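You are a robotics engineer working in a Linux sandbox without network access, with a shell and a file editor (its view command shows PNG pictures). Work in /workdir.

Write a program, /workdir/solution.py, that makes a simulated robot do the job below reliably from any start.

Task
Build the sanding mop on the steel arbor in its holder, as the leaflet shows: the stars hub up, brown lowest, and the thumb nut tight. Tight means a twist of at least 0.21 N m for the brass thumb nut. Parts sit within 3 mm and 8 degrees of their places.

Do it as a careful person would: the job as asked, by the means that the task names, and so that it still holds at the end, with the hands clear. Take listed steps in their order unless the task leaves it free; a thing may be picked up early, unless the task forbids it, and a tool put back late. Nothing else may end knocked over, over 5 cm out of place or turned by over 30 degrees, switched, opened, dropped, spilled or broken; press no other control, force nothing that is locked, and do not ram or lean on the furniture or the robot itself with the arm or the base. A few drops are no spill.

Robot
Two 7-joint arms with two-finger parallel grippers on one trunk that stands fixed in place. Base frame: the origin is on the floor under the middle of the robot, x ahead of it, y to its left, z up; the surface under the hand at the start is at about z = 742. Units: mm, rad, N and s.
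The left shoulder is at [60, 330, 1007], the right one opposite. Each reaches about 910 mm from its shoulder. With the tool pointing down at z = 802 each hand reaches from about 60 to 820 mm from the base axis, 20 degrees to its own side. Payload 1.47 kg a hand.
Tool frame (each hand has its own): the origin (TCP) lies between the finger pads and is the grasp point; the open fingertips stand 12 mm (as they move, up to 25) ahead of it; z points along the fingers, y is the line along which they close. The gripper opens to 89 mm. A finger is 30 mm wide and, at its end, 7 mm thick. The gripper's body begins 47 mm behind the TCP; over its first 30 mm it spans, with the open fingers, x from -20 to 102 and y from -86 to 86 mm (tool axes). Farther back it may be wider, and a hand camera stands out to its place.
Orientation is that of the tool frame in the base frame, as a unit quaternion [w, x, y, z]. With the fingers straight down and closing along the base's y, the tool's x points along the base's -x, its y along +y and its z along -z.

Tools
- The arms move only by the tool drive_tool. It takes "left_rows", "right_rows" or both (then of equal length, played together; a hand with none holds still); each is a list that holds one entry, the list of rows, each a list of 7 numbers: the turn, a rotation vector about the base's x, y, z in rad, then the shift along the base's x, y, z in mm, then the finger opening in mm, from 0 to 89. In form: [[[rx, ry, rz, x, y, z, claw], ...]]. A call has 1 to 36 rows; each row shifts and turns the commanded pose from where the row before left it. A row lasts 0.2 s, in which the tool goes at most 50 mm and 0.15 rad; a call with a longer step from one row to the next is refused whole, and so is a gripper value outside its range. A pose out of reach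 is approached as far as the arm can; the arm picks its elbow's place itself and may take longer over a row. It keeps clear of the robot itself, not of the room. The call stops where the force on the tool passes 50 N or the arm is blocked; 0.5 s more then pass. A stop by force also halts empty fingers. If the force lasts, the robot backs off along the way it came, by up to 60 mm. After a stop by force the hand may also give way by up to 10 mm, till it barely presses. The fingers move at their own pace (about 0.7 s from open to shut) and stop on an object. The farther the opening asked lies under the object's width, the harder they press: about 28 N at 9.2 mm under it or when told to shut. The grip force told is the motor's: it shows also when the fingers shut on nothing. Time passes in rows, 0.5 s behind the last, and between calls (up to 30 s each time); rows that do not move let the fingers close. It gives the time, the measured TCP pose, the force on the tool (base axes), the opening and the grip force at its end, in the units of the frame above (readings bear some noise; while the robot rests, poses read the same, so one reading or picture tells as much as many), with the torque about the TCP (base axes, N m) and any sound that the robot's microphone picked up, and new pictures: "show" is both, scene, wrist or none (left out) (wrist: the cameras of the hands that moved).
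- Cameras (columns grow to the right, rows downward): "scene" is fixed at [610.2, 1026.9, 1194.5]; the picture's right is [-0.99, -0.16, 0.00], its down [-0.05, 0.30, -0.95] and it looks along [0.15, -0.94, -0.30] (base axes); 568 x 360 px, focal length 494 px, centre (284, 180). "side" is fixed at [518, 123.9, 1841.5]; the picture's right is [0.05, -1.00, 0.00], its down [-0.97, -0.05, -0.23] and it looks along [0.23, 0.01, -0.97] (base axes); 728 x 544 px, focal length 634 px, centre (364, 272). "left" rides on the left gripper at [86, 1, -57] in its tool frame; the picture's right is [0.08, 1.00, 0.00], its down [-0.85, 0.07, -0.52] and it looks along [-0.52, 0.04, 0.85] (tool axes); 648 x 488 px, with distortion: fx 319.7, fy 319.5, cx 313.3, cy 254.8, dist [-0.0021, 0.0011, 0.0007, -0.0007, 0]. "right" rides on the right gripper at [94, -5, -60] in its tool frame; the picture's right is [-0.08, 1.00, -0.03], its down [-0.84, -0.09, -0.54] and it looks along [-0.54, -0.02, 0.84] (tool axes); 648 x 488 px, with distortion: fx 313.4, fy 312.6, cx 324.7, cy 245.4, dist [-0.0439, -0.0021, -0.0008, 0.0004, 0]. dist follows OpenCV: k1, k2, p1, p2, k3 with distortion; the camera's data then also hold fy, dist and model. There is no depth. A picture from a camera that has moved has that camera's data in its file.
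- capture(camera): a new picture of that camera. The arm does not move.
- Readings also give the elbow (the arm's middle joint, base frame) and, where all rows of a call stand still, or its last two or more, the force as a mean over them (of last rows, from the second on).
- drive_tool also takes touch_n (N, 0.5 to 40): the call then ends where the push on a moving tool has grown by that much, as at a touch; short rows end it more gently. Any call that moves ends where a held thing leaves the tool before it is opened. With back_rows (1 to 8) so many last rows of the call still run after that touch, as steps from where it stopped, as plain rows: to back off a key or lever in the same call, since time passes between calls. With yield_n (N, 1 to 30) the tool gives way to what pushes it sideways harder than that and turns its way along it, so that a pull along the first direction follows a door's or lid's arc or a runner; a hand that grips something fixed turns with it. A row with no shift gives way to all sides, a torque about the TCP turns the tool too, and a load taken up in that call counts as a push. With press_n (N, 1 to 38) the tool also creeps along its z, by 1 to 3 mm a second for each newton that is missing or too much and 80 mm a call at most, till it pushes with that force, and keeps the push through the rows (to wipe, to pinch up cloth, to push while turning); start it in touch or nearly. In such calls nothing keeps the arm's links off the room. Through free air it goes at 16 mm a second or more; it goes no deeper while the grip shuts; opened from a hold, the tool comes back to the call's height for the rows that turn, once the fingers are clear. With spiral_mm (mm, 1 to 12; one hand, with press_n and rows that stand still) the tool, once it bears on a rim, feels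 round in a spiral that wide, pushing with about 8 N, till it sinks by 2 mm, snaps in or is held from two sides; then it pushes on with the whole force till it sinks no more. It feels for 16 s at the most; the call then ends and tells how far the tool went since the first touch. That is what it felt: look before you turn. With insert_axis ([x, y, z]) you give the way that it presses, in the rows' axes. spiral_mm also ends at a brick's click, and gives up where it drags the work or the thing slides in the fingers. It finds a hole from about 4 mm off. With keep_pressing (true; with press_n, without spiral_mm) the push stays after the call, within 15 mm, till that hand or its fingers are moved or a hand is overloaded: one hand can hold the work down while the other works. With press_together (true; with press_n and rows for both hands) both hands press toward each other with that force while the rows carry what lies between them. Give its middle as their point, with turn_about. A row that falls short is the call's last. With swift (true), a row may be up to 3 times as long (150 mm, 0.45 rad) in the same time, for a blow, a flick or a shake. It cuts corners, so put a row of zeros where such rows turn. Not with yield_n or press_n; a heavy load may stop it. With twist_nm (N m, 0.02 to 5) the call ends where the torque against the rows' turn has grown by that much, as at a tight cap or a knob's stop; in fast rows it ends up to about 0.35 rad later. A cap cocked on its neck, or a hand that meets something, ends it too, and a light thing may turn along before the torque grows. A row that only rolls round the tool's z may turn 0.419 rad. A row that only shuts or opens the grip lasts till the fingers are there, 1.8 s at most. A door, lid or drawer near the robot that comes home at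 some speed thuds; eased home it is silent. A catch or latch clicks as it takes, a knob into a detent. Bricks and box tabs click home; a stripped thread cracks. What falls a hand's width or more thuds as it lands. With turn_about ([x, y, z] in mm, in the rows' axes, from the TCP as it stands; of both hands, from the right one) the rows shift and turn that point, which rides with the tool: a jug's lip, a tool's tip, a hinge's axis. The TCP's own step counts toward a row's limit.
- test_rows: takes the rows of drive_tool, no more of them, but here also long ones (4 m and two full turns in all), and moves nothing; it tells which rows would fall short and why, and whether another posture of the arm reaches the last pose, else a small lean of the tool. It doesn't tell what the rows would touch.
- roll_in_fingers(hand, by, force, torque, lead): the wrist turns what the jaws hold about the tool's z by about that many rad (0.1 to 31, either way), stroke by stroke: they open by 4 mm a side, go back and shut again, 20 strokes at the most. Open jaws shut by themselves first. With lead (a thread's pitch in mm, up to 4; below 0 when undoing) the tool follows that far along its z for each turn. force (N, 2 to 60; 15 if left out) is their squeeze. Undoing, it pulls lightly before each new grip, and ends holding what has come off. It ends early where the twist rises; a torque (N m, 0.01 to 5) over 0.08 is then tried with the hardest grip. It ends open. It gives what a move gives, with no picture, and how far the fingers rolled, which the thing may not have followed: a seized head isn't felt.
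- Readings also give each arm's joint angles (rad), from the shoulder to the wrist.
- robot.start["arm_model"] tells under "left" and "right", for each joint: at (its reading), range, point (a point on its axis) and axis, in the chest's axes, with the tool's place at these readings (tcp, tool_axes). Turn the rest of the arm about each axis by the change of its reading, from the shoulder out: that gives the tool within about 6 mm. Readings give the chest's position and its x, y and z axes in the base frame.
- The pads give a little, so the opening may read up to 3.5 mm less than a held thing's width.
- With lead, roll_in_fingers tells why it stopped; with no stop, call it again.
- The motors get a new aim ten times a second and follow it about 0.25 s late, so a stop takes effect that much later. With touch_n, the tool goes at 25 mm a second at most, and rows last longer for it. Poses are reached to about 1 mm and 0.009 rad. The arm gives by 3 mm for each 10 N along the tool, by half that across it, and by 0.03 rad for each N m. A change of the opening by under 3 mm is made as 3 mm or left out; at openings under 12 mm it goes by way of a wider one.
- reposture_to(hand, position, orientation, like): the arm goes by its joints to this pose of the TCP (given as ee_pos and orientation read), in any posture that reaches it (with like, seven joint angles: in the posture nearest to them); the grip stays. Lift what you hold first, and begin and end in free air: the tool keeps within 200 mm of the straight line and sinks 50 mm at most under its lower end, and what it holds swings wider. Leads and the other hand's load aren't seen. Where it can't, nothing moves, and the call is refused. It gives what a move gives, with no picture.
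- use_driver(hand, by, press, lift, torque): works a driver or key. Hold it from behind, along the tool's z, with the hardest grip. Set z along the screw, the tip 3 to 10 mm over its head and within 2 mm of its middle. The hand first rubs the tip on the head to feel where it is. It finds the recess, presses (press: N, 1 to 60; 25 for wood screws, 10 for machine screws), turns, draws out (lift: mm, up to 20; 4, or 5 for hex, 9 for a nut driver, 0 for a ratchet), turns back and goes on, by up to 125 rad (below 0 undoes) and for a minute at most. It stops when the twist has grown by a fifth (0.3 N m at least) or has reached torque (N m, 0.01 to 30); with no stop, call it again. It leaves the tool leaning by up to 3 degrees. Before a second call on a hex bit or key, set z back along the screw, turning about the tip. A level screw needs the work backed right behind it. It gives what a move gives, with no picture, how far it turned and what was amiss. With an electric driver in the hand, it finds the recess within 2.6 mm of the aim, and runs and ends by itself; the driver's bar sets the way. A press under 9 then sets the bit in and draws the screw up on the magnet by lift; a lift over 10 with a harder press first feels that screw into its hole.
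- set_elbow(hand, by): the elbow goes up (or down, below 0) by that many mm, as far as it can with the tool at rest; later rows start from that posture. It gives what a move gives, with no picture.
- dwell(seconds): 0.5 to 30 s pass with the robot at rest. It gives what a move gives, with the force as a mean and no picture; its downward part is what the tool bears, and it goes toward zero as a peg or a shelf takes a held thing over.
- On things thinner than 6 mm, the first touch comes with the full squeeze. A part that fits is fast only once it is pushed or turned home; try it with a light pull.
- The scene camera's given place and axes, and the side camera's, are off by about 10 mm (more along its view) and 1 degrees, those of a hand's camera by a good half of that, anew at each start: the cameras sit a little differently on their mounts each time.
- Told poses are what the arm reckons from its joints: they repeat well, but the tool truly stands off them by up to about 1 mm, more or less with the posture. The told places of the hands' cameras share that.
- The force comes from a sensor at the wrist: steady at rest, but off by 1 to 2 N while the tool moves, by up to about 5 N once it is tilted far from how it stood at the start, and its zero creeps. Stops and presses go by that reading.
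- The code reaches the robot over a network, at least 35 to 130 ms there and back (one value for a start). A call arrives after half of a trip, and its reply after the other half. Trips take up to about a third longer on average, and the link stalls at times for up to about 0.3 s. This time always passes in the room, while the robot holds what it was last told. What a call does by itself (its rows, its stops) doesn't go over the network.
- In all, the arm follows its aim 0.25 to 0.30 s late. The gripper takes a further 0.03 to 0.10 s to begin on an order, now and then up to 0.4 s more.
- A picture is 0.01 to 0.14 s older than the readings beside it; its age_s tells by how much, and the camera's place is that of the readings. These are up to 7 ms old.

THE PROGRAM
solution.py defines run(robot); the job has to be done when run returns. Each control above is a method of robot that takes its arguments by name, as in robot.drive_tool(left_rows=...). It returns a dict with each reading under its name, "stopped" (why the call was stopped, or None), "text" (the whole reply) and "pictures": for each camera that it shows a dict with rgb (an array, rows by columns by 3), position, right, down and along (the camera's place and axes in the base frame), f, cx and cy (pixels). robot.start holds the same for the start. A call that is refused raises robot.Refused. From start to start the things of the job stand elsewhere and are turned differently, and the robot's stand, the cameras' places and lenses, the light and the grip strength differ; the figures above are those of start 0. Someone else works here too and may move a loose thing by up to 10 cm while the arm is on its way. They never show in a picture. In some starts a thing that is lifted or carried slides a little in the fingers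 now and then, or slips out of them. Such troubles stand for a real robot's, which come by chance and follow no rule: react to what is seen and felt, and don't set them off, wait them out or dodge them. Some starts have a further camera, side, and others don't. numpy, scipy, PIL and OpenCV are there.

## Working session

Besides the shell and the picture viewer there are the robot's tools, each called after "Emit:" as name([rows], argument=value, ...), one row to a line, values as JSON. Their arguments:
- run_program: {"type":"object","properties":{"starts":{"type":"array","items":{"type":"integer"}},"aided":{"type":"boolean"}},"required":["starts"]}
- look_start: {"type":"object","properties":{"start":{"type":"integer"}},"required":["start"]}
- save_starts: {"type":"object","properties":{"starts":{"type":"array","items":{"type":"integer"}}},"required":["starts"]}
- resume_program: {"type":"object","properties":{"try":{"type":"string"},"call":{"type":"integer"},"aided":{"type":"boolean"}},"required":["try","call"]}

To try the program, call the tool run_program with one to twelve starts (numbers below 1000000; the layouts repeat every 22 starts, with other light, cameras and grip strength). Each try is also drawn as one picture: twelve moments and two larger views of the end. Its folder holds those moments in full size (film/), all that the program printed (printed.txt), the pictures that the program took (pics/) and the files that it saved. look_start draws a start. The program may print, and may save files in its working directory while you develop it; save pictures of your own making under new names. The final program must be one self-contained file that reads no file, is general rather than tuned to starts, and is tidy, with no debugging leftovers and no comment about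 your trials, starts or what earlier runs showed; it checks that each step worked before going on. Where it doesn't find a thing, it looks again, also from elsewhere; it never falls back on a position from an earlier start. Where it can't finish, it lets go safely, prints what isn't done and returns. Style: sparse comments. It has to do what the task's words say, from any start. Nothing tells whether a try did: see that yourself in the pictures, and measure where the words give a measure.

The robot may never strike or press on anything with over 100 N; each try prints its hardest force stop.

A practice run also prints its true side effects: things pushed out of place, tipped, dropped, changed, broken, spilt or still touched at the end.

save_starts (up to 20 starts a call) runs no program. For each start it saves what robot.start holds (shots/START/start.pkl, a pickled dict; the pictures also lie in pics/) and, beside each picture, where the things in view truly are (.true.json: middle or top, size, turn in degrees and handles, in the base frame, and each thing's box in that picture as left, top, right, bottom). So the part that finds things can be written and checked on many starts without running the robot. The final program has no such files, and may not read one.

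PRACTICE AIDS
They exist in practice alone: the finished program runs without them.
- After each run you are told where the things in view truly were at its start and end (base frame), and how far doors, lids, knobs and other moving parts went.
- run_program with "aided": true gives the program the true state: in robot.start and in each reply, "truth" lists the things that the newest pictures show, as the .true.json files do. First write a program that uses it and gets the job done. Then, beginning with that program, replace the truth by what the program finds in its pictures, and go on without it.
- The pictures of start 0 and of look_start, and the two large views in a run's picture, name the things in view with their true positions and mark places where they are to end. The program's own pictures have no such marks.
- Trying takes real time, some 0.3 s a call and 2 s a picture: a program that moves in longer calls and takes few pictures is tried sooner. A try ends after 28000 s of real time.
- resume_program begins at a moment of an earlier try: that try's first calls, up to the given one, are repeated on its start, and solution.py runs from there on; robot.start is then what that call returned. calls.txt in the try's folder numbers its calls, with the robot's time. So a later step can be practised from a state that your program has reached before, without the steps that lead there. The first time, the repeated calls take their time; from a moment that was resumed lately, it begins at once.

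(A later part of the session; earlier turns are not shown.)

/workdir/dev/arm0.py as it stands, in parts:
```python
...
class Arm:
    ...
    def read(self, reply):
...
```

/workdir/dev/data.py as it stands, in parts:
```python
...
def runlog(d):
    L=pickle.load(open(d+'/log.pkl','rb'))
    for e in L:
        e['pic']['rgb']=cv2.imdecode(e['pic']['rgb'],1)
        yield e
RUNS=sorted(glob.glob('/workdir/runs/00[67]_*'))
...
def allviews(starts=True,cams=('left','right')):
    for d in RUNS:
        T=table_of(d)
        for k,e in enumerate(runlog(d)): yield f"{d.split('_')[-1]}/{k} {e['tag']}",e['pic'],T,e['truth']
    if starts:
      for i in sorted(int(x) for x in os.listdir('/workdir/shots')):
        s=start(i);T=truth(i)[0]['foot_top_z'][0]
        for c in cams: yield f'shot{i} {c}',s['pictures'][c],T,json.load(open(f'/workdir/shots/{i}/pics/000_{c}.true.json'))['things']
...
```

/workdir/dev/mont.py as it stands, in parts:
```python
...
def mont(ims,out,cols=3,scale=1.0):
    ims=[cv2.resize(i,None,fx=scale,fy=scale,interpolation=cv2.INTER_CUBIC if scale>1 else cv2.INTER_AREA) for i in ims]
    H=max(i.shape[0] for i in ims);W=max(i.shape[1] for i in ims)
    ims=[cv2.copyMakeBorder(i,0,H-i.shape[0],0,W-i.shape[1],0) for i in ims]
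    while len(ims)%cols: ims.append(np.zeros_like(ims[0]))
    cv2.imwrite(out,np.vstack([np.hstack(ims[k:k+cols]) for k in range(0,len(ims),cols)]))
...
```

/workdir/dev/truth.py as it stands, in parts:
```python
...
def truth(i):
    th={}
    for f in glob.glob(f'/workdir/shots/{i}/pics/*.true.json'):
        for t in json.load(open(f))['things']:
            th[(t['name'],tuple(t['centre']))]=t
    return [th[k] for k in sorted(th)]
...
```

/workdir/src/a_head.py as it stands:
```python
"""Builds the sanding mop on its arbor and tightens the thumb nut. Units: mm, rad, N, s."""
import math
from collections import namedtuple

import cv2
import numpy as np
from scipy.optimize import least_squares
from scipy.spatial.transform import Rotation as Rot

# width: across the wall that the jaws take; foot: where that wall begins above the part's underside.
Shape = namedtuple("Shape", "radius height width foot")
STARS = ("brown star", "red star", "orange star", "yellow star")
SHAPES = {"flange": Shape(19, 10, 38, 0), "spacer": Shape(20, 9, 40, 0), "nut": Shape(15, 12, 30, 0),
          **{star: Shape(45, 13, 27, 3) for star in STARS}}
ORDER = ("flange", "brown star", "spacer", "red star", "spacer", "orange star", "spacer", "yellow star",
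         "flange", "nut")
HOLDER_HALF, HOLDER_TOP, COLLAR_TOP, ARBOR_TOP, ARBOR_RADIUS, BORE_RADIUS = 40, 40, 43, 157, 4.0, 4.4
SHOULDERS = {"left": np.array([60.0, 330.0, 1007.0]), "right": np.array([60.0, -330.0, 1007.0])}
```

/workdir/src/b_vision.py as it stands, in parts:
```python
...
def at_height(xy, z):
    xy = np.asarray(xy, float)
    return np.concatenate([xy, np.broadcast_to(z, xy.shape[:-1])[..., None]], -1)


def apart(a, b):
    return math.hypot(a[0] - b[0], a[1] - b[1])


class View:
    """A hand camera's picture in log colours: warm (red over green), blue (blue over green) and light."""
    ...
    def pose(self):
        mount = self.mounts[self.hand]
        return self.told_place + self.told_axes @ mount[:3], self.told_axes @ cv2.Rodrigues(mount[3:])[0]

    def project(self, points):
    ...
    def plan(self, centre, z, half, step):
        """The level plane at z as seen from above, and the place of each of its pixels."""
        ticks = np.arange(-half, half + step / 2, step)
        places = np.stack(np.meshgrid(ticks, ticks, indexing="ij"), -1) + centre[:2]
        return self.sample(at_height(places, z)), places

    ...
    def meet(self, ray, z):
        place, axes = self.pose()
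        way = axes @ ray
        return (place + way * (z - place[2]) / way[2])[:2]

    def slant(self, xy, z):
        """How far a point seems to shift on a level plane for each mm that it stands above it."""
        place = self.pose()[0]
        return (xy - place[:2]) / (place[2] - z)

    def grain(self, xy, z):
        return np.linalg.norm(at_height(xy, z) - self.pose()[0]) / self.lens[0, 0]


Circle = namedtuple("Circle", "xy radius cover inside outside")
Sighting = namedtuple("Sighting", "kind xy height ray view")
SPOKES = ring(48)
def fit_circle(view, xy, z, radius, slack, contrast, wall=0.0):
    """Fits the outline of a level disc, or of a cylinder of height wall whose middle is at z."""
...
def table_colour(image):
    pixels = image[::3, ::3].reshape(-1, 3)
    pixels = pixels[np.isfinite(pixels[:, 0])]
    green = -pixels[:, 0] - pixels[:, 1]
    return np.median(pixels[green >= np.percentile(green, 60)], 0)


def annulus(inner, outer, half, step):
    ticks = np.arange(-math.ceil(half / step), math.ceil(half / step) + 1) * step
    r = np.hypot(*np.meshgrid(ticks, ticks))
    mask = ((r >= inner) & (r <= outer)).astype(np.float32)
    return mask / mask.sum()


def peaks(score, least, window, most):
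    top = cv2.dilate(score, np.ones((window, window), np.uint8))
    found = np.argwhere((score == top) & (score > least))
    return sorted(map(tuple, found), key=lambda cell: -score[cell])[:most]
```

```bash
cd /workdir && cat dev/arm0.py dev/e3.py dev/data.py dev/truth.py dev/mont.py
```

```text
import math, pickle, time
T0=time.time()
import numpy as np
import cv2
from scipy.spatial.transform import Rotation as Rot
SHOULDER = {"left": np.array([60.0, 330.0, 1007.0]), "right": np.array([60.0, -330.0, 1007.0])}
LOG=[]
def wrap(a): return (a+math.pi)%(2*math.pi)-math.pi
def tail(r): return ' | '.join(r['text'].split('chest axes')[1].split('\n')[1:])
class Arm:
    def __init__(self, robot, name):
        self.robot, self.name, self.shoulder = robot, name, SHOULDER[name]
        self.read(robot.start)
        self.aim, self.aim_axes, self.claw = self.pos, self.axes, min(self.width, 89.0)
        wrist = robot.start[name + "_joint angles"][6] * (1 if name == "left" else -1)
        facing = math.atan2(self.axes[1, 0], self.axes[0, 0])
        self.roll = wrist + wrap(facing - self.heading(self.pos) - wrist)
        self.lean = 0.0
    def read(self, reply):
        w, x, y, z = reply[self.name + "_orientation"]
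        self.pos = np.array(reply[self.name + "_ee_pos"], float)
        self.axes = Rot.from_quat([x, y, z, w]).as_matrix()
        self.width = reply[self.name + "_width"]
        self.grip = reply[self.name + "_gripper_force"]
        self.force = np.array(reply[self.name + "_force"], float)
        self.torque = np.array(reply[self.name + "_torque"], float)
        self.reply=reply
        return reply
    def heading(self, p):
        return math.atan2(p[1] - self.shoulder[1], p[0] - self.shoulder[0])
    def axes_at(self, p, roll, lean):
        return Rot.from_euler("ZYZ", [self.heading(p), -lean, roll]).as_matrix() @ np.diag([1.0, -1.0, -1.0])
    def drive(self, rows, **options):
        rows = [[float(v) for v in row] for row in rows]
        reply = self.read(self.robot.drive_tool(**{self.name + "_rows": [rows]}, **options))
        self.claw = rows[-1][6]
        for row in rows:
            self.aim = self.aim + row[3:6]
            self.aim_axes = Rot.from_rotvec(row[:3]).as_matrix() @ self.aim_axes
        print(" ",self.name[0],"wall",round(time.time()-T0),reply['time_s'],self.pos,'err',np.round(self.pos-self.aim,1),np.round(1000*Rot.from_matrix(self.axes@self.aim_axes.T).as_rotvec()),'F',self.force,'w',self.width,self.grip,options,tail(reply))
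        if reply["stopped"] or "press_n" in options or np.linalg.norm(self.aim - self.pos) > 4:
            self.aim, self.aim_axes = self.pos, self.axes
        return reply
    def go(self, p, roll=None, lean=None, claw=None, step=40.0, **options):
        p = np.array(p, float)
        roll = self.roll if roll is None else roll
        lean = self.lean if lean is None else lean
        claw = self.claw if claw is None else claw
        n = max(1, math.ceil(np.linalg.norm(p - self.aim) / step))
        while True:
            rows, at, axes = [], self.aim, self.aim_axes
            for t in np.arange(1, n + 1) / n:
                q = self.aim + t * (p - self.aim)
                new = self.axes_at(q, self.roll + t * (roll - self.roll), self.lean + t * (lean - self.lean))
                rows.append([*Rot.from_matrix(new @ axes.T).as_rotvec(), *(q - at), claw])
                at, axes = q, new
            if max(np.linalg.norm(r[:3]) for r in rows) < 0.145: break
            n += 1
        self.roll, self.lean = roll, lean
        for i in range(0, n, 36):
            if self.drive(rows[i:i + 36], **options)["stopped"]:
                return False
        return True
    def jaws(self,c): return self.drive([[0,0,0,0,0,0,c]])
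    def snap(self,tag):
        r=self.robot.capture(camera=self.name)
        pic=dict(r['pictures'][self.name]); pic['rgb']=cv2.imencode('.png',pic['rgb'])[1]
        LOG.append(dict(tag=tag,hand=self.name,pic=pic,pos=self.pos,axes=self.axes,width=self.width,truth=r.get('truth'),q=self.reply[self.name+'_joint angles']))
        return r.get('truth')
ORDER=['metal','brown','wooden','red','wooden','orange','wooden','yellow','metal','brass']
DIM={'metal':(38,0,10),'wooden':(40,0,9),'brass':(30,0,12)}
def run(robot):
    try: job(robot)
    finally: pickle.dump(LOG,open('log.pkl','wb'))
def job(robot):
    L,R=Arm(robot,'left'),Arm(robot,'right')
    R.go([300,-330,1100],0,0)
    things=list(robot.start['truth'])
    for hd in (0.35,-0.2,-0.75):
        L.go([60+470*math.cos(hd),330+470*math.sin(hd),1130],0,0.55)
        for t in L.snap('survey'):
            if not any(t['name']==o['name'] and t['centre']==o['centre'] for o in things): things.append(t)
    a=[t for t in things if 'arbor' in t['name']][0]; A=np.array(a['centre'][:2]); T=a['foot_top_z'][0]-5
    L.go([*A,T+260],0,0); L.snap('arbor_hi')
    for roll in (-1.7,1.7,0):
        L.go([*A,T+175],roll,0); L.snap('arbor')
    L.go([*A,T+215])
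    seat=T+43
    for k in ORDER:
        t=min([t for t in things if t['name'].startswith(k)],key=lambda t:np.linalg.norm(t['centre'][:2]-A)); things.remove(t)
        p=np.array(t['centre'][:2]); dia,low,hgt=DIM.get(k,(28,3,13))
        for attempt in range(3):
            print('==',k,attempt)
            def near(tr,p):
                c=[t for t in tr if t['name'].startswith(k) and np.linalg.norm(t['centre'][:2]-A)>5]
                return np.array(min(c,key=lambda t:np.linalg.norm(t['centre'][:2]-p))['centre'][:2]) if c else p
            for _ in range(3):
                roll=0 if np.linalg.norm(p-A)>190 and p[0]<A[0] else (1.6 if p[1]>A[1] else -1.6)-L.heading(p)
                L.go([*p,T+215],roll,0,dia+18); q=near(L.snap('hover '+k),p)
                if np.linalg.norm(q-p)>3: print('MOVED hover',p,q); p=q; continue
                L.go([*p,T+70]); q=near(L.snap('close '+k),p)
                if np.linalg.norm(q-p)>3: print('MOVED close',p,q); L.go([*p,T+215]); p=q; continue
                break
            zg=24.7+low+1
            L.go([*p,T+zg],step=5,touch_n=5)
            L.jaws(dia-10)
            def inhand(tag):
                tr=L.snap(tag+' '+k)
                c=[t for t in tr if t['name'].startswith(k)]
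                if c:
                    t=min(c,key=lambda t:np.linalg.norm(t['centre']-L.pos)); print('HELD',tag,np.round(L.axes.T@(t['centre']-L.pos),1),t['centre'],t['tilt'],t['yaw'])
            inhand('grip')
            L.go([*p,T+215]); L.go([*A,T+215],0)
            L.go([*A,T+157+zg+5],step=10); inhand('held')
            if L.width<dia-5:
                print('LOST'); L.go([*A,T+260]); tr=L.snap('lost'); print([t for t in tr if t['name'].startswith(k)]); p=near(tr,p); continue
            if k=='brass':
                L.go([*A,T+157+zg-15],step=1,touch_n=4); inhand('on')
                L.drive([[0,0,0,0,0,0,L.claw]]*3,press_n=5); inhand('on')
                for i in range(5):
                    r=L.read(robot.roll_in_fingers(hand='left',by=6.28 if i<2 else 31,force=15,torque=0.3,lead=1.25)); print('ROLL',r['time_s'],L.pos,L.force,L.torque,L.width,tail(r),[k for k in r if not k.startswith(('left','right'))]); inhand('rolled')
                    if 'twist' in tail(r) and i>=2: break
                L.aim,L.aim_axes,L.claw=L.pos,L.axes,L.width
                L.drive([[0,0,0,0,0,20,L.claw]]*3); inhand('after')
                break
            if not L.go([*A,T+157+zg-12],step=1.5,touch_n=3):
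                L.drive([[0,0,0,0,0,0,L.claw]]*3,press_n=8,spiral_mm=4); inhand('spiral')
            L.go([*L.aim[:2],max(T+157-43,seat+zg-2)],step=4,touch_n=5); inhand('low')
            L.jaws(dia+10)
            L.go([*L.aim[:2],T+215]); inhand('after')
            break
        seat+=hgt
import pickle,glob,json,os,numpy as np,cv2
from truth import *
def runlog(d):
    L=pickle.load(open(d+'/log.pkl','rb'))
    for e in L:
        e['pic']['rgb']=cv2.imdecode(e['pic']['rgb'],1)
        yield e
RUNS=sorted(glob.glob('/workdir/runs/00[67]_*'))
def table_of(d): return truth(int(d.split('start')[1]))[0]['foot_top_z'][0]
def allviews(starts=True,cams=('left','right')):
    for d in RUNS:
        T=table_of(d)
        for k,e in enumerate(runlog(d)): yield f"{d.split('_')[-1]}/{k} {e['tag']}",e['pic'],T,e['truth']
    if starts:
      for i in sorted(int(x) for x in os.listdir('/workdir/shots')):
        s=start(i);T=truth(i)[0]['foot_top_z'][0]
        for c in cams: yield f'shot{i} {c}',s['pictures'][c],T,json.load(open(f'/workdir/shots/{i}/pics/000_{c}.true.json'))['things']
def proj(p,X):
    d=np.array(X,float)-p['position'];x=d@p['right']/(d@p['along']);y=d@p['down']/(d@p['along'])
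    k1,k2,p1,p2,_=p.get('dist',[0]*5);r=x*x+y*y;s=1+k1*r+k2*r*r
    return np.stack([p['cx']+p['f']*(x*s+2*p1*x*y+p2*(r+2*x*x)),p['cy']+p.get('fy',p['f'])*(y*s+p1*(r+2*y*y)+2*p2*x*y)],-1)
import pickle,json,glob,numpy as np
def truth(i):
    th={}
    for f in glob.glob(f'/workdir/shots/{i}/pics/*.true.json'):
        for t in json.load(open(f))['things']:
            th[(t['name'],tuple(t['centre']))]=t
    return [th[k] for k in sorted(th)]
def start(i): return pickle.load(open(f'/workdir/shots/{i}/start.pkl','rb'))
import sys,cv2,numpy as np
def mont(ims,out,cols=3,scale=1.0):
    ims=[cv2.resize(i,None,fx=scale,fy=scale,interpolation=cv2.INTER_CUBIC if scale>1 else cv2.INTER_AREA) for i in ims]
    H=max(i.shape[0] for i in ims);W=max(i.shape[1] for i in ims)
    ims=[cv2.copyMakeBorder(i,0,H-i.shape[0],0,W-i.shape[1],0) for i in ims]
    while len(ims)%cols: ims.append(np.zeros_like(ims[0]))
    cv2.imwrite(out,np.vstack([np.hstack(ims[k:k+cols]) for k in range(0,len(ims),cols)]))
if __name__=='__main__':
    out,cols,scale=sys.argv[1],int(sys.argv[2]),float(sys.argv[3])
    ims=[]
    for f in sys.argv[4:]:
        im=cv2.imread(f)
        if 'left' in f or 'right' in f: im=im[::-1,::-1].copy()
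        cv2.putText(im,f.split('/')[-1][:-4],(3,15),0,0.5,(255,0,255),1)
        ims.append(im)
    mont(ims,out,cols,scale)
```

```bash
cd /workdir && cat /tmp/a.py; echo ------; cat /tmp/b.py; echo -----; cat dev/e4.py
```

```text
import sys,time; sys.path.insert(0,'/workdir/dev')
from data import *
exec(open('/workdir/src/a_head.py').read()+open('/workdir/src/b_vision.py').read())
M={'left':np.zeros(6),'right':np.zeros(6)}
out=[];vis=[]
t0=time.time()
for name,p,T,tr in allviews():
    if any(w in name for w in ('grip','held','low','on ','rolled')): continue
    v=View(p,'left',M); tc=table_colour(v.image)
    place=v.pose()[0]; h=place[2]-T
    im,pl=v.plan(place,T+10,min(1.3*h,520),1.5)
    im=np.where(np.isfinite(im),im,tc)
    hs=cv2.filter2D(im[...,2],-1,annulus(7,13,14,1.5)-annulus(0,3.3,14,1.5))
    tint=im[...,0]-tc[0]+0.6*np.maximum(im[...,1]-tc[1],-0.1)
    ts=cv2.filter2D(tint,-1,annulus(7,13,31,1.5)-annulus(25,31,31,1.5))
    ss=cv2.filter2D(im[...,0],-1,annulus(19,40,60,1.5)-0.4*annulus(0,11,60,1.5)-0.6*annulus(51,60,60,1.5))
    tr=[t for t in tr if t['foot_top_z'][0]<T+2 and t['size'][0]<100]
    def lab(xy,star):
        for t in tr:
            if apart(t['centre'],xy)<22 and ('star' in t['name'])==star: return t['name'].split()[0],tuple(t['centre'])
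        return None,None
    for t in tr:
        px=v.project(at_height(t['centre'][:2]+SPOKES*(t['size'][0]/2+8),T+5))
        if apart(t['centre'],place)<min(1.3*h,520)-30 and (px>0).all() and (px<[647,487]).all(): vis.append((name,t['name'].split()[0],tuple(t['centre'])))
    for c in peaks(np.where(ts>0.04,hs,0),0.12,15,14):
        hole=fit_circle(v,pl[c],T+10,BORE_RADIUS,2.2,darker)
        if hole is None: continue
        rim=fit_circle(v,hole.xy,T+10,17.5,5,different)
        if rim is None: continue
        out.append((name,False,*lab(hole.xy,False),hole,rim,tc,v.grain(hole.xy,T)))
    for c in peaks(ss,0.1,41,7):
        rim=fit_circle(v,pl[c]-0*v.slant(pl[c],T),T+1.5,45,10,warmer,3)
        if rim is None: continue
        hub=fit_circle(v,rim.xy,T+8,13.5,3,cooler,10)
        if hub is None: continue
        out.append((name,True,*lab(rim.xy,True),hub,rim,tc,v.grain(hub.xy,T)))
print(time.time()-t0)
pickle.dump(([(*o[:4],tuple(o[4]),tuple(o[5]),*o[6:]) for o in out],vis),open('/tmp/det.pkl','wb'))
------
import pickle,numpy as np
np.set_printoptions(precision=2,suppress=True,linewidth=200)
out,vis=pickle.load(open('/tmp/det.pkl','rb'))
got={(o[0],o[3]) for o in out}
print('cols: holeR holeCov rimR rimCov off | in-out(3) | out-table(3) | hole-in light')
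for k in ['metal','wooden','brass','brown','red','orange','yellow',(None,False),(None,True)]:
    S=[o for o in out if o[2]==k or (o[2],o[1])==k]
    F=np.array([[o[4][1],o[4][2],o[5][1],o[5][2],np.linalg.norm(o[4][0]-o[5][0]),*(o[5][3]-o[5][4]),*(o[5][4]-o[6]),(o[4][3]-o[5][3])[2]] for o in S])
    V=[v for v in vis if v[1]==k]
    print(k,len(S),'recall',sum((v[0],v[2]) in got for v in V),len(V)); print(np.nanpercentile(F,[1,5,50,95,99],axis=0))
-----
ORDER=['metal','brown','wooden','red','wooden','orange','wooden','yellow','metal','brass']
DIM={'metal':(38,0,10),'wooden':(40,0,9),'brass':(30,0,12)}
def run(robot):
    try: job(robot)
    finally: pickle.dump(LOG,open('log.pkl','wb'))
def job(robot):
    L,R=Arm(robot,'left'),Arm(robot,'right')
    print('T0',T0); R.go([200,-600,1100],0,0)
    things=list(robot.start['truth'])
    for hd in (0.35,-0.2,-0.75):
        L.go([60+470*math.cos(hd),330+470*math.sin(hd),1130],0,0.55)
        for t in L.snap('survey'):
            if not any(t['name']==o['name'] and t['centre']==o['centre'] for o in things): things.append(t)
    a=[t for t in things if 'arbor' in t['name']][0]; A=np.array(a['centre'][:2]); T=a['foot_top_z'][0]-5
    L.go([*A,T+260],0,0); L.snap('arbor_hi')
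    for roll in (-1.7,1.7,0):
        L.go([*A,T+175],roll,0); L.snap('arbor')
    L.go([*A,T+215])
    seat=T+43
    star=min([t for t in things if 'star' in t['name'] and np.linalg.norm(t['centre'][:2]-A)>130],key=lambda t:np.linalg.norm(t['centre'][:2]-L.shoulder[:2]))['name'].split()[0]
    for k in ['metal','wooden',star,'brass']:
        t=min([t for t in things if t['name'].startswith(k)],key=lambda t:np.linalg.norm(t['centre'][:2]-L.shoulder[:2])+1000*(np.linalg.norm(t['centre'][:2]-A)<110)); things.remove(t)
        p=np.array(t['centre'][:2]); dia,low,hgt=DIM.get(k,(28,3,13))
        for attempt in range(3):
            print('==',k,attempt)
            def near(tr,p):
                c=[t for t in tr if t['name'].startswith(k) and np.linalg.norm(t['centre'][:2]-A)>5]
                return np.array(min(c,key=lambda t:np.linalg.norm(t['centre'][:2]-p))['centre'][:2]) if c else p
            for _ in range(3):
                roll=0 if np.linalg.norm(p-A)>190 and p[0]<A[0] else (1.6 if p[1]>A[1] else -1.6)-L.heading(p)
                L.go([*p,T+215],roll,0,dia+18); q=near(L.snap('hover '+k),p)
                if np.linalg.norm(q-p)>3: print('MOVED hover',p,q); p=q; continue
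                L.go([*p,T+70]); q=near(L.snap('close '+k),p)
                if np.linalg.norm(q-p)>3: print('MOVED close',p,q); L.go([*p,T+215]); p=q; continue
                break
            zg=24.7+low+1
            L.go([*p,T+zg],step=5,touch_n=5)
            L.jaws(dia-10)
            def inhand(tag):
                tr=L.snap(tag+' '+k)
                c=[t for t in tr if t['name'].startswith(k)]
                if c:
                    t=min(c,key=lambda t:np.linalg.norm(t['centre']-L.pos)); print('HELD',tag,np.round(L.axes.T@(t['centre']-L.pos),1),t['centre'],t['tilt'],t['yaw'])
            inhand('grip')
            L.go([*p,T+215]); L.go([*A,T+215],0)
            L.go([*A,T+157+zg+5],step=10); inhand('held')
            if L.width<dia-5:
                print('LOST'); L.go([*A,T+260]); tr=L.snap('lost'); print([t for t in tr if t['name'].startswith(k)]); p=near(tr,p); continue
            if k=='brass':
                L.go([*A,T+157+zg-15],step=1,touch_n=4); inhand('on'); return
                L.go([*A,T+157+zg-15],step=1,touch_n=4); inhand('on')
                L.drive([[0,0,0,0,0,0,L.claw]]*3,press_n=5); inhand('on')
                for i in range(5):
                    r=L.read(robot.roll_in_fingers(hand='left',by=6.28 if i<2 else 31,force=15,torque=0.3,lead=1.25)); print('ROLL',r['time_s'],L.pos,L.force,L.torque,L.width,tail(r),[k for k in r if not k.startswith(('left','right'))]); inhand('rolled')
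                    if 'twist' in tail(r) and i>=2: break
                L.aim,L.aim_axes,L.claw=L.pos,L.axes,L.width
                L.drive([[0,0,0,0,0,20,L.claw]]*3); inhand('after')
                break
            if not L.go([*A,T+157+zg-12],step=1.5,touch_n=3):
                L.drive([[0,0,0,0,0,0,L.claw]]*3,press_n=8,spiral_mm=4); inhand('spiral')
            L.go([*L.aim[:2],max(T+157-43,seat+zg-2)],step=4,touch_n=5); inhand('low')
            L.jaws(dia+10)
            L.go([*L.aim[:2],T+215]); inhand('after')
            break
        seat+=hgt
```

View /workdir/runs/006_start3/film.png

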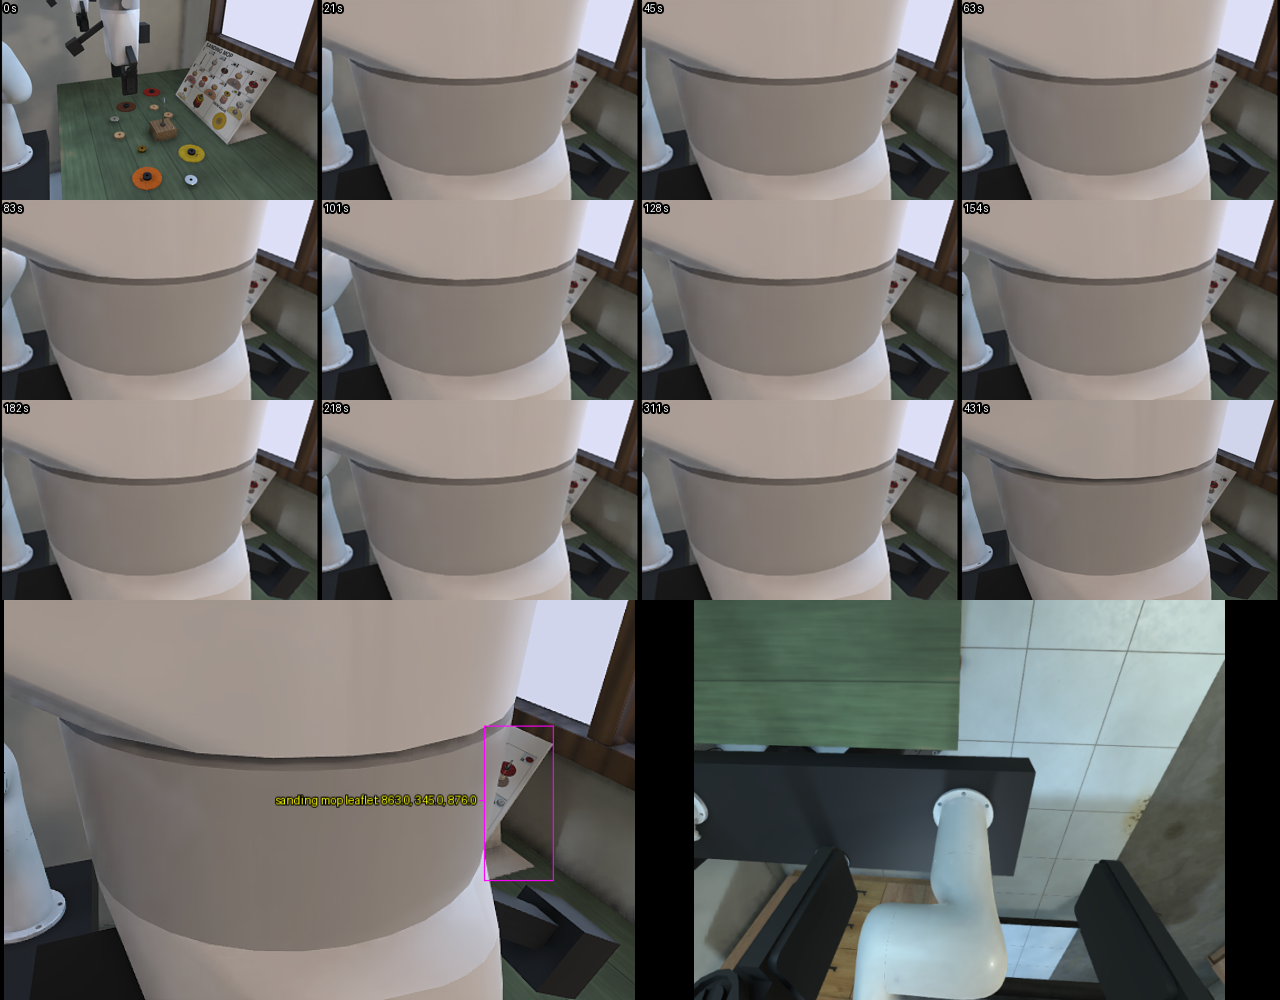

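```bash
cd /workdir && ls runs/007_start5 runs/007_start5/pics | head -60; cd dev; python3 -c "
from data import *
for d in RUNS:
    print(d,[e['tag'] for e in runlog(d)][:14], len(list(runlog(d))))
print(truth(3))
"
```

```text
runs/007_start5:
calls.txt
film
film.png
log.pkl
pics
printed.txt
solution.py

runs/007_start5/pics:
000_left.json
000_left.png
000_right.json
000_right.png
000_scene.json
000_scene.png
000_side.json
000_side.png
006_left.json
006_left.png
008_left.json
008_left.png
011_left.json
011_left.png
013_left.json
013_left.png
016_left.json
016_left.png
019_left.json
019_left.png
021_left.json
021_left.png
025_left.json
025_left.png
027_left.json
027_left.png
031_left.json
031_left.png
036_left.json
036_left.png
040_left.json
040_left.png
043_left.json
043_left.png
045_left.json
045_left.png
048_left.json
048_left.png
051_left.json
051_left.png
056_left.json
056_left.png
060_left.json
060_left.png
064_left.json
064_left.png
066_left.json
066_left.png
069_left.json
069_left.png
/workdir/runs/006_start3 ['survey', 'survey', 'survey', 'arbor_hi', 'arbor', 'arbor', 'arbor', 'hover metal', 'close metal', 'grip metal', 'held metal', 'low metal', 'after metal', 'hover brown'] 72
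/workdir/runs/007_start13 ['survey', 'survey', 'survey', 'arbor_hi', 'arbor', 'arbor', 'arbor', 'hover metal', 'close metal', 'grip metal', 'held metal', 'low metal', 'after metal', 'hover wooden'] 30
/workdir/runs/007_start16 ['survey', 'survey', 'survey', 'arbor_hi', 'arbor', 'arbor', 'arbor', 'hover metal', 'close metal', 'grip metal', 'held metal', 'low metal', 'after metal', 'hover wooden'] 30
/workdir/runs/007_start28 ['survey', 'survey', 'survey', 'arbor_hi', 'arbor', 'arbor', 'arbor', 'hover metal', 'close metal', 'grip metal', 'held metal', 'low metal', 'after metal', 'hover wooden'] 30
/workdir/runs/007_start29 ['survey', 'survey', 'survey', 'arbor_hi', 'arbor', 'arbor', 'arbor', 'hover metal', 'close metal', 'grip metal', 'held metal', 'low metal', 'after metal', 'hover wooden'] 30
/workdir/runs/007_start5 ['survey', 'survey', 'survey', 'arbor_hi', 'arbor', 'arbor', 'arbor', 'hover metal', 'close metal', 'grip metal', 'held metal', 'low metal', 'after metal', 'hover wooden'] 30
/workdir/runs/007_start9 ['survey', 'survey', 'survey', 'arbor_hi', 'arbor', 'arbor', 'arbor', 'hover metal', 'close metal', 'grip metal', 'held metal', 'low metal', 'after metal', 'hover wooden'] 30
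[{'name': 'brass thumb nut', 'centre': [472.0, 213.0, 749.0], 'size': [30.0, 30.0, 12.0], 'yaw': -29.0, 'tilt': 0, 'foot_top_z': [743.0, 755.0], 'box': [114, 218, 137, 237]}, {'name': 'brown sanding star', 'centre': [500.0, 525.0, 750.0], 'size': [90.0, 90.0, 13.0], 'yaw': -25.0, 'tilt': 0, 'foot_top_z': [743.0, 756.0], 'box': [293, 196, 348, 246]}, {'name': 'metal flange', 'centre': [425.0, 431.0, 748.0], 'size': [38.0, 38.0, 10.0], 'yaw': 137.0, 'tilt': 0, 'foot_top_z': [743.0, 753.0], 'box': [239, 172, 266, 198]}, {'name': 'metal flange', 'centre': [564.0, 27.0, 748.0], 'size': [38.0, 38.0, 10.0], 'yaw': 162.0, 'tilt': 0, 'foot_top_z': [743.0, 753.0], 'box': [36, 272, 63, 291]}, {'name': 'orange sanding star', 'centre': [447.0, 87.0, 750.0], 'size': [90.0, 90.0, 13.0], 'yaw': -82.0, 'tilt': 0, 'foot_top_z': [743.0, 756.0], 'box': [8, 193, 75, 245]}, {'name': 'red sanding star', 'centre': [661.0, 623.0, 750.0], 'size': [90.0, 90.0, 13.0], 'yaw': 138.0, 'tilt': 0, 'foot_top_z': [743.0, 756.0], 'box': [356, 272, 404, 308]}, {'name': 'steel arbor', 'centre': [578.0, 280.0, 824.0], 'size': [19.0, 22.0, 152.0], 'yaw': -91.0, 'tilt': 0, 'foot_top_z': [748.0, 900.0], 'box': [149, 282, 188, 347]}, {'name': 'wooden spacer', 'centre': [419.0, 319.0, 748.0], 'size': [40.0, 40.0, 9.0], 'yaw': -101.0, 'tilt': 0, 'foot_top_z': [743.0, 752.0], 'box': [163, 175, 193, 203]}, {'name': 'wooden spacer', 'centre': [616.0, 469.0, 748.0], 'size': [40.0, 40.0, 9.0], 'yaw': 77.0, 'tilt': 0, 'foot_top_z': [743.0, 752.0], 'box': [285, 271, 307, 291]}, {'name': 'wooden spacer', 'centre': [649.0, 387.0, 748.0], 'size': [40.0, 40.0, 9.0], 'yaw': -75.0, 'tilt': 0, 'foot_top_z': [743.0, 752.0], 'box': [244, 289, 266, 308]}, {'name': 'yellow sanding star', 'centre': [627.0, 138.0, 750.0], 'size': [90.0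, 90.0, 13.0], 'yaw': 28.0, 'tilt': 0, 'foot_top_z': [743.0, 756.0], 'box': [99, 282, 150, 318]}]
```

```bash
cd /workdir/dev; python3 -c "
from data import *
from mont import mont
ims=[]
for e in list(runlog(RUNS[1]))[:12]:
    im=e['pic']['rgb'][::-1,::-1,::-1].copy(); cv2.putText(im,e['tag'],(3,20),0,0.7,(255,0,255),2); ims.append(im)
mont(ims,'/tmp/m.png',4,0.7)
"
```

```text
(no output)
```

View /tmp/m.png

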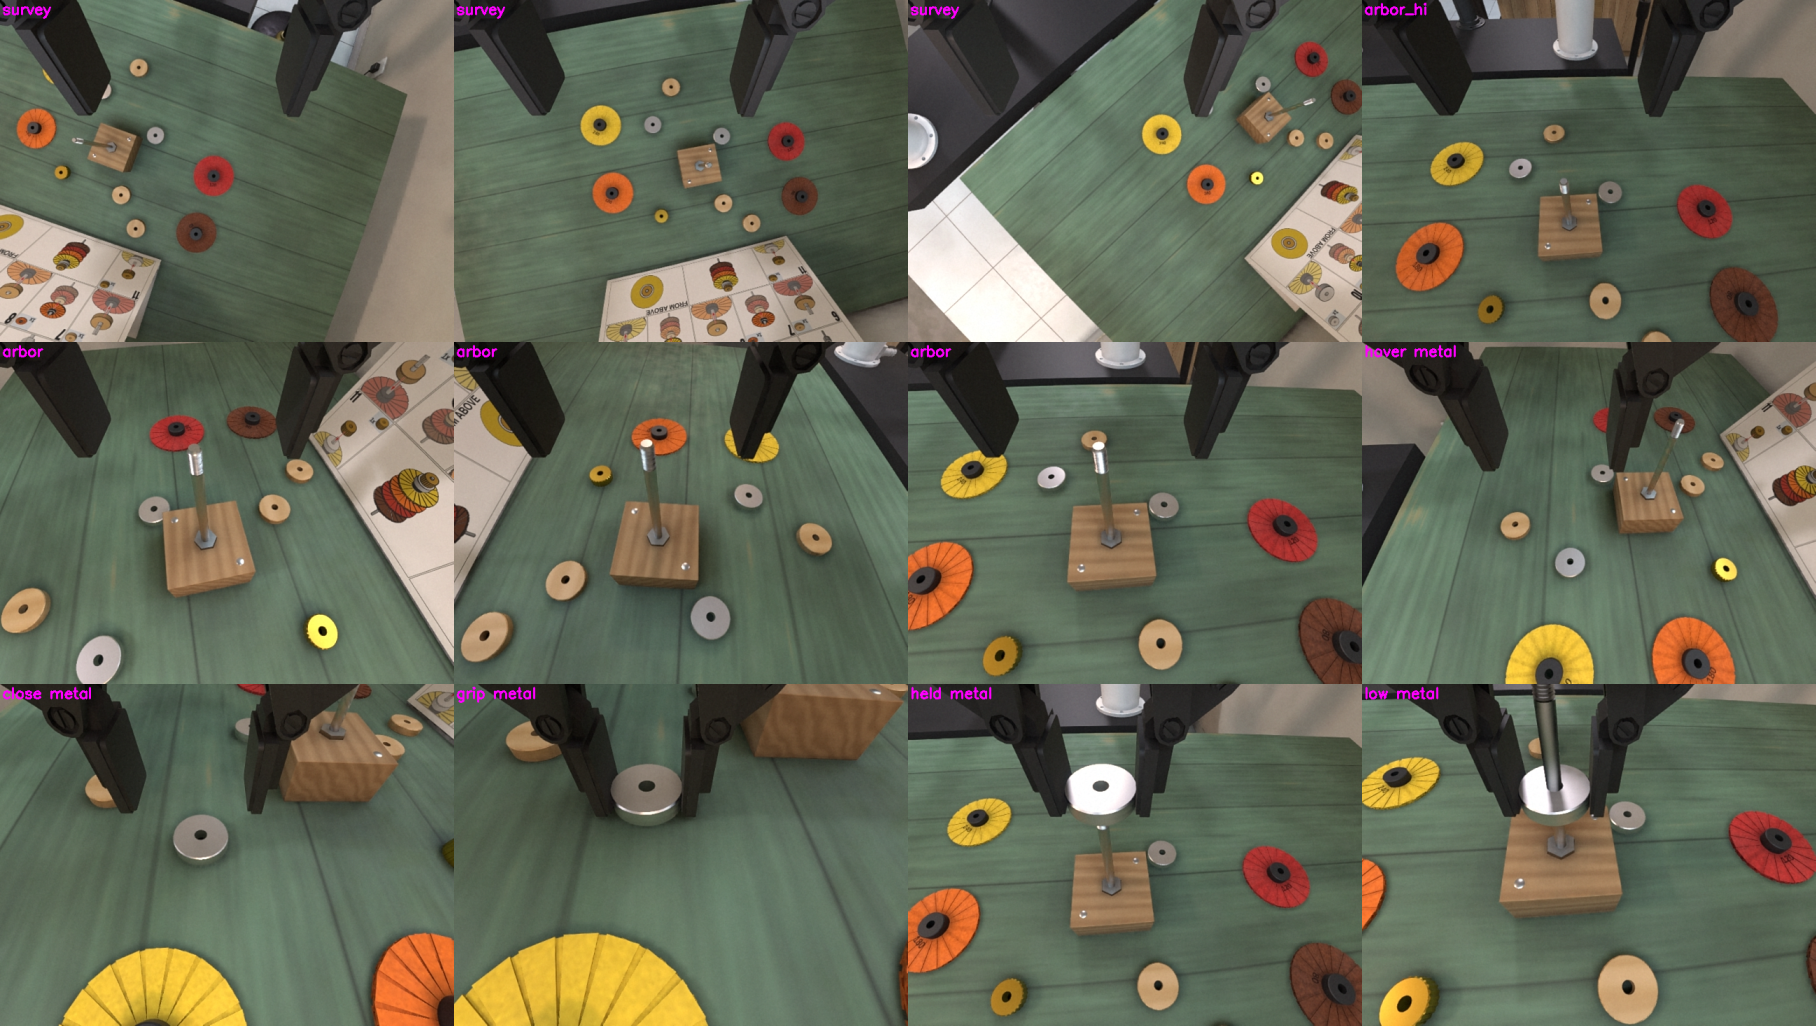

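View /workdir/runs/007_start13/film.png

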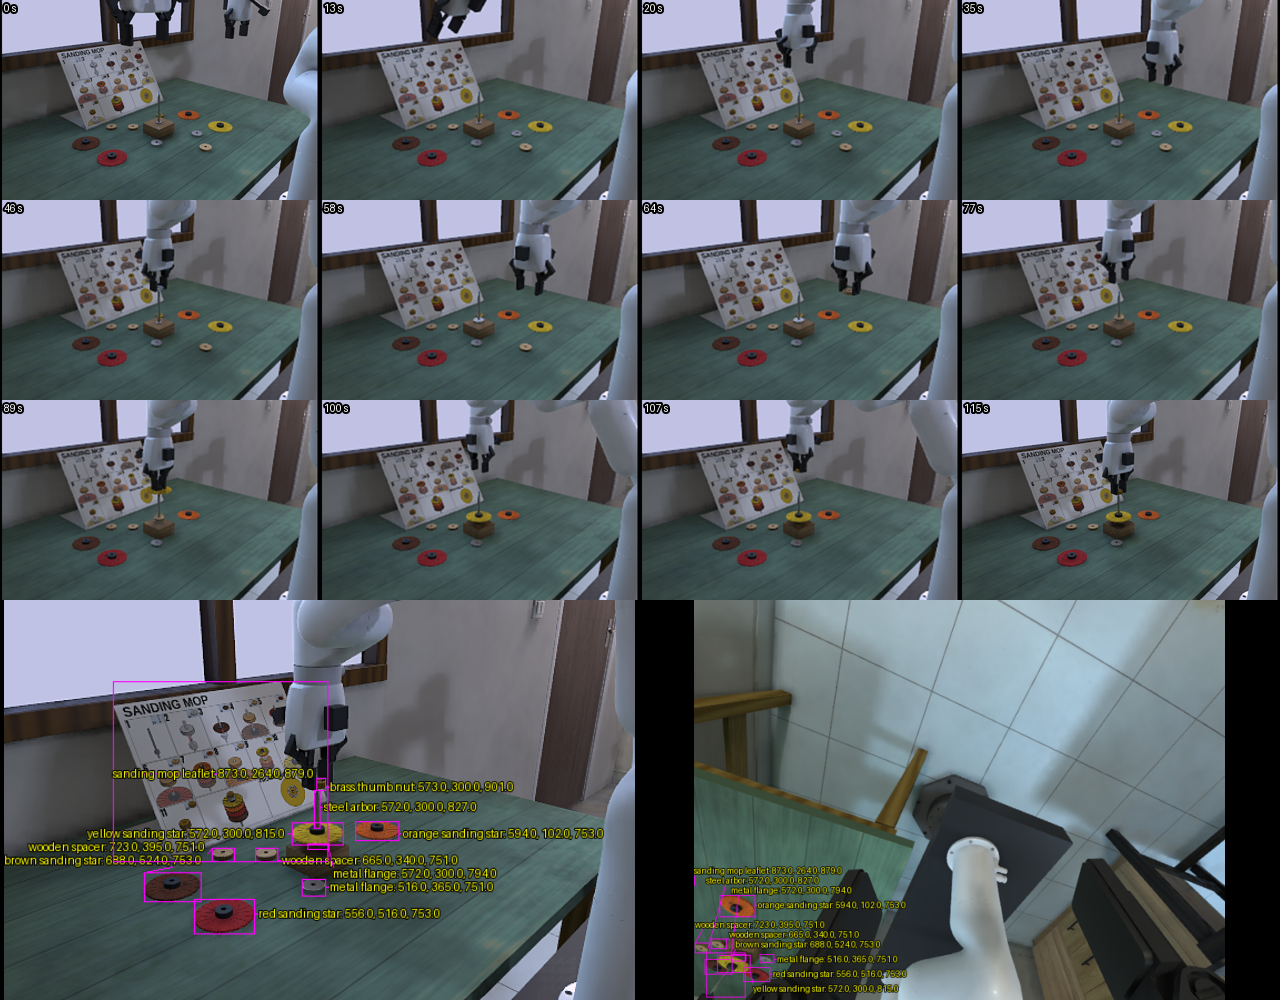

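```bash
cd /workdir && cat > src/c_find.py <<'EOF'


# Each part's colour less that of the bench round it: warm, blue, light.
TINTS = {"flange": (0.19, 0.14, 0.7), "spacer": (0.32, -0.12, 0.64), "nut": (0.36, -0.66, 0.3),
         "brown star": (0.59, -0.13, -0.29), "red star": (1.22, 0.0, -0.15),
         "orange star": (0.77, -0.76, 0.38), "yellow star": (0.31, -0.95, 0.6)}


def fit_middle(view, kind, xy, base, slack=2.2):
    """Fits a star's hub or another part's bore; gives the circle and its height above the part's underside."""
    shape = SHAPES[kind]
    if kind in STARS:
        height = (shape.foot + shape.height) / 2
        return fit_circle(view, xy, base + height, 12.5, slack + 1.5, cooler, shape.height - shape.foot), height
    return fit_circle(view, xy, base + shape.height, 3.8, slack, darker), shape.height


def sight_star(view, xy, base):
    rim = fit_circle(view, xy, base + 1.5, 45, 10, warmer, 3)
    if rim is None or not 41 < rim.radius < 49.5 or rim.cover < 0.4:
        return None
    hub, height = fit_middle(view, STARS[0], rim.xy, base)
    if hub is None or hub.cover < 0.5 or apart(hub.xy, rim.xy) > 4 or hub.inside[2] > rim.inside[2] - 0.1:
        return None
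    miss = {kind: np.linalg.norm((rim.inside - rim.outside - TINTS[kind]) * [1, 0.4, 0.8]) for kind in STARS}
    kind = min(miss, key=miss.get)
    if not miss[kind] < 0.5:
        return None
    xy, height = (rim.xy, 1.5) if rim.cover > 0.85 else (hub.xy, height)
    return Sighting(kind, xy, height, view.ray(at_height(xy, base + height)), view, rim, hub)


def sight_small(view, xy, base):
    bore, height = fit_middle(view, "flange", xy, base)
    if bore is None or bore.cover < 0.6 or not 2.4 < bore.radius < 5.4:
        return None
    rim = fit_circle(view, bore.xy, base + height, 17.5, 5, different)
    if rim is None or rim.cover < 0.42 or apart(rim.xy, bore.xy) > 3 or bore.inside[2] > rim.inside[2] - 0.25:
        return None
    warm, blue, _ = rim.inside - rim.outside
    if rim.radius < 17.2:
        kind = "nut" if warm - blue > 0.3 else None
    else:
        kind = "flange" if warm - blue < 0.22 else "spacer" if warm - blue < 0.9 else None
    if kind is None or abs(rim.radius / SHAPES[kind].radius - 1.02) > 0.12:
        return None
    ray, height = view.ray(at_height(bore.xy, base + height)), SHAPES[kind].height
    return Sighting(kind, view.meet(ray, base + height), height, ray, view, rim, bore)


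def find_parts(view, base):
    """The parts that lie flat on the level plane at base."""
    place, step = view.pose()[0], 1.5
    middle = view.meet(np.array([0, 0, 1.0]), base)
    image, places = view.plan(middle, base + 10, min(1.3 * (place[2] - base), 520), step)
    bench = table_colour(view.image)
    image = np.where(np.isfinite(image), image - bench, 0)

    def mean(channel, inner, outer):
        return cv2.filter2D(channel, -1, annulus(inner, outer, step))

    warm, light = image[..., 0], image[..., 2]
    tint = warm + 0.6 * np.maximum(image[..., 1], -0.1)
    discs = mean(warm, 19, 40) - 0.4 * mean(warm, 0, 11) - 0.6 * mean(warm, 51, 60)
    bores = (mean(light, 7, 13) - mean(light, 0, 3.3)) * (mean(tint, 7, 13) - mean(tint, 25, 31) > 0.03)
    found = []
    for sight, cells in ((sight_star, peaks(discs, 0.08, 41, 10)), (sight_small, peaks(bores, 0.12, 15, 40))):
        for cell in cells:
            new = sight(view, places[cell], base)
            if new and all(apart(new.xy, old.xy) > 15 for old in found):
                found.append(new)
    return found
EOF
python3 - <<'EOF'
import re
s=open('/workdir/src/b_vision.py').read()
s=s.replace('''def annulus(inner, outer, half, step):
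    ticks = np.arange(-math.ceil(half / step), math.ceil(half / step) + 1) * step''','''def annulus(inner, outer, step):
    ticks = np.arange(-math.ceil(outer / step), math.ceil(outer / step) + 1) * step''')
s=s.replace('"kind xy height ray view"','"kind xy height ray view rim bore"')
open('/workdir/src/b_vision.py','w').write(s)
EOF
cat > dev/lib.py <<'EOF'
import sys,time,glob; sys.path.insert(0,'/workdir/dev')
from data import *
from mont import mont
exec(''.join(open(f).read() for f in sorted(glob.glob('/workdir/src/*.py'))))
np.set_printoptions(precision=2,suppress=True,linewidth=200)
KIND={'metal':'flange','wooden':'spacer','brass':'nut','brown':'brown star','red':'red star','orange':'orange star','yellow':'yellow star'}
def kind_of(t): return KIND.get(t['name'].split()[0])
def zero(): return {'left':np.zeros(6),'right':np.zeros(6)}
def crop(v,pic,xy,z,text,half=50,size=160):
    c=v.project(at_height(xy,z)); r=max(12,int(half/v.grain(xy,z)))
    im=cv2.getRectSubPix(pic['rgb'],(2*r,2*r),(float(c[0]),float(c[1])))[::-1,::-1,::-1]
    im=cv2.resize(im,(size,size),interpolation=cv2.INTER_CUBIC)
    for i,l in enumerate(text.split('\n')): cv2.putText(im,l,(2,11+12*i),0,0.38,(255,0,255),1)
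    return im
EOF
cat > dev/t_det.py <<'EOF'
from lib import *
miss=[];false=[];n=0;F={};t0=time.time();nv=0
for name,p,T,tr in allviews():
    if any(w in name for w in ('grip','held','low ','on ','rolled')) and 'hover' not in name and 'close' not in name: continue
    v=View(p,'left',zero()); S=find_parts(v,T); nv+=1
    tr=[t for t in tr if kind_of(t)]
    for s in S:
        m=[t for t in tr if apart(t['centre'],s.xy)<28 and kind_of(t)==s.kind]
        if not m: false.append(crop(v,p,s.xy,T+10,name+'\n'+s.kind))
        else: F.setdefault(s.kind,[]).append([s.bore.radius,s.bore.cover,s.rim.radius,s.rim.cover,apart(s.rim.xy,s.bore.xy),*(s.rim.inside-s.rim.outside),(s.rim.inside-s.rim.outside)@[1,-1,0],(s.bore.inside-s.rim.inside)[2],*(s.rim.outside-table_colour(v.image))])
    for t in tr:
        if t['foot_top_z'][0]>T+2: continue
        xy=np.array(t['centre'][:2]);px=v.project(at_height(xy+SPOKES*(t['size'][0]/2+5),T+5))
        if np.linalg.norm(v.slant(xy,T))<1.1 and (px>0).all() and (px<[647,487]).all():
            n+=1
            if not any(apart(s.xy,xy)<28 and s.kind==kind_of(t) for s in S): miss.append(crop(v,p,xy,T+10,name+'\n'+kind_of(t),t['size'][0]/2+25,120))
print(nv,n,len(miss),len(false),time.time()-t0)
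for k in F: print(k,len(F[k])); print(np.percentile(F[k],[0,2,50,98,100],axis=0))
mont(miss[:150],'/tmp/miss.png',15); mont(false[:60],'/tmp/false.png',10)
EOF
cd dev && python3 t_det.py
```

```text
265 1314 217 86 66.01519298553467
red star 139
[[ 9.92  0.5  41.39  0.5   0.05  0.95 -0.45 -0.39  0.79 -0.65 -0.03 -0.03 -0.25]
 [10.2   0.52 42.54  0.52  0.08  1.02 -0.42 -0.34  0.9  -0.63 -0.01 -0.02 -0.2 ]
 [11.48  0.92 44.6   1.    0.82  1.23  0.05 -0.13  1.17 -0.37  0.02  0.01 -0.03]
 [13.12  1.   46.94  1.    2.44  1.38  0.31  0.01  1.77 -0.22  0.05  0.06  0.16]
 [13.52  1.   48.12  1.    3.34  1.43  0.39  0.03  1.79 -0.19  0.11  0.07  0.32]]
brown star 150
[[10.22  0.5  41.46  0.46  0.03  0.46 -0.34 -0.49  0.52 -0.63 -0.02 -0.02 -0.35]
 [10.34  0.6  42.22  0.56  0.04  0.51 -0.33 -0.47  0.56 -0.49 -0.01 -0.01 -0.24]
 [12.06  0.98 44.4   1.    0.51  0.6  -0.13 -0.3   0.72 -0.31  0.01  0.01 -0.04]
 [13.81  1.   47.59  1.    1.86  0.73  0.06 -0.14  1.01 -0.1   0.05  0.05  0.18]
 [13.96  1.   48.18  1.    2.3   0.76  0.1  -0.12  1.03 -0.1   0.07  0.09  0.25]]
yellow star 150
[[ 9.92  0.5  43.83  0.52  0.02  0.2  -1.44  0.37  0.95 -1.63 -0.05 -0.04 -0.31]
 [10.15  0.56 44.25  0.62  0.06  0.22 -1.4   0.38  1.02 -1.31 -0.03 -0.02 -0.19]
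 [11.21  0.98 45.85  1.    0.31  0.34 -0.94  0.58  1.22 -1.13  0.    0.01 -0.02]
 [12.89  1.   47.97  1.    2.04  0.45 -0.65  0.71  1.75 -0.85  0.04  0.06  0.15]
 [13.36  1.   48.23  1.    2.81  0.47 -0.57  0.73  1.79 -0.77  0.05  0.09  0.33]]
spacer 510
[[ 2.41  0.6  19.07  0.48  0.03  0.2  -0.33  0.38  0.25 -2.39 -0.04 -0.08 -0.56]
 [ 2.47  0.71 19.57  0.59  0.09  0.25 -0.27  0.44  0.28 -1.85 -0.02 -0.02 -0.28]
 [ 3.42  1.   20.34  0.96  0.48  0.33 -0.12  0.64  0.43 -0.97  0.01  0.02 -0.13]
 [ 4.26  1.   21.54  1.    1.26  0.45  0.06  0.8   0.66 -0.44  0.07  0.08  0.07]
 [ 4.53  1.   21.77  1.    2.35  0.5   0.07  0.88  0.77 -0.3   0.15  0.11  0.13]]
flange 266
[[ 2.42  0.6  17.47  0.54  0.07  0.03 -0.06  0.25 -0.22 -2.63 -0.08 -0.01 -0.39]
 [ 2.44  0.65 18.46  0.62  0.1   0.05  0.02  0.32 -0.2  -2.34 -0.05 -0.   -0.33]
 [ 3.24  1.   19.24  1.    0.73  0.18  0.15  0.67  0.02 -1.39 -0.    0.03 -0.13]
 [ 4.19  1.   20.38  1.    1.45  0.32  0.31  1.16  0.21 -0.48  0.04  0.09  0.07]
 [ 4.29  1.   20.79  1.    1.82  0.35  0.37  1.27  0.21 -0.35  0.07  0.11  0.16]]
orange star 132
[[ 9.88  0.5  43.39  0.44  0.01  0.6  -1.37  0.11  1.1  -1.13 -0.02 -0.04 -0.25]
 [10.18  0.52 44.08  0.53  0.05  0.66 -1.31  0.12  1.19 -1.05 -0.01 -0.01 -0.2 ]
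 [11.    0.92 45.65  1.    0.49  0.8  -0.7   0.34  1.47 -0.8   0.02  0.01 -0.01]
 [12.45  1.   48.92  1.    2.54  0.97 -0.34  0.5   2.19 -0.57  0.06  0.06  0.13]
 [12.95  1.   49.43  1.    2.92  0.98 -0.3   0.52  2.26 -0.45  0.09  0.09  0.16]]
nut 157
[[ 2.42  0.62 14.37  0.52  0.11  0.15 -1.25 -0.16  0.54 -2.67 -0.06 -0.   -0.94]
 [ 2.44  0.75 14.46  0.59  0.2   0.23 -1.06 -0.1   0.66 -2.32 -0.02  0.   -0.22]
 [ 3.33  1.   15.17  0.9   1.05  0.38 -0.62  0.39  0.98 -1.45  0.01  0.02 -0.03]
 [ 4.29  1.   16.4   1.    2.55  0.51 -0.36  0.99  1.55 -0.61  0.04  0.07  0.13]
 [ 4.38  1.   16.96  1.    2.92  0.57 -0.27  1.11  1.74 -0.39  0.09  0.09  0.19]]
```

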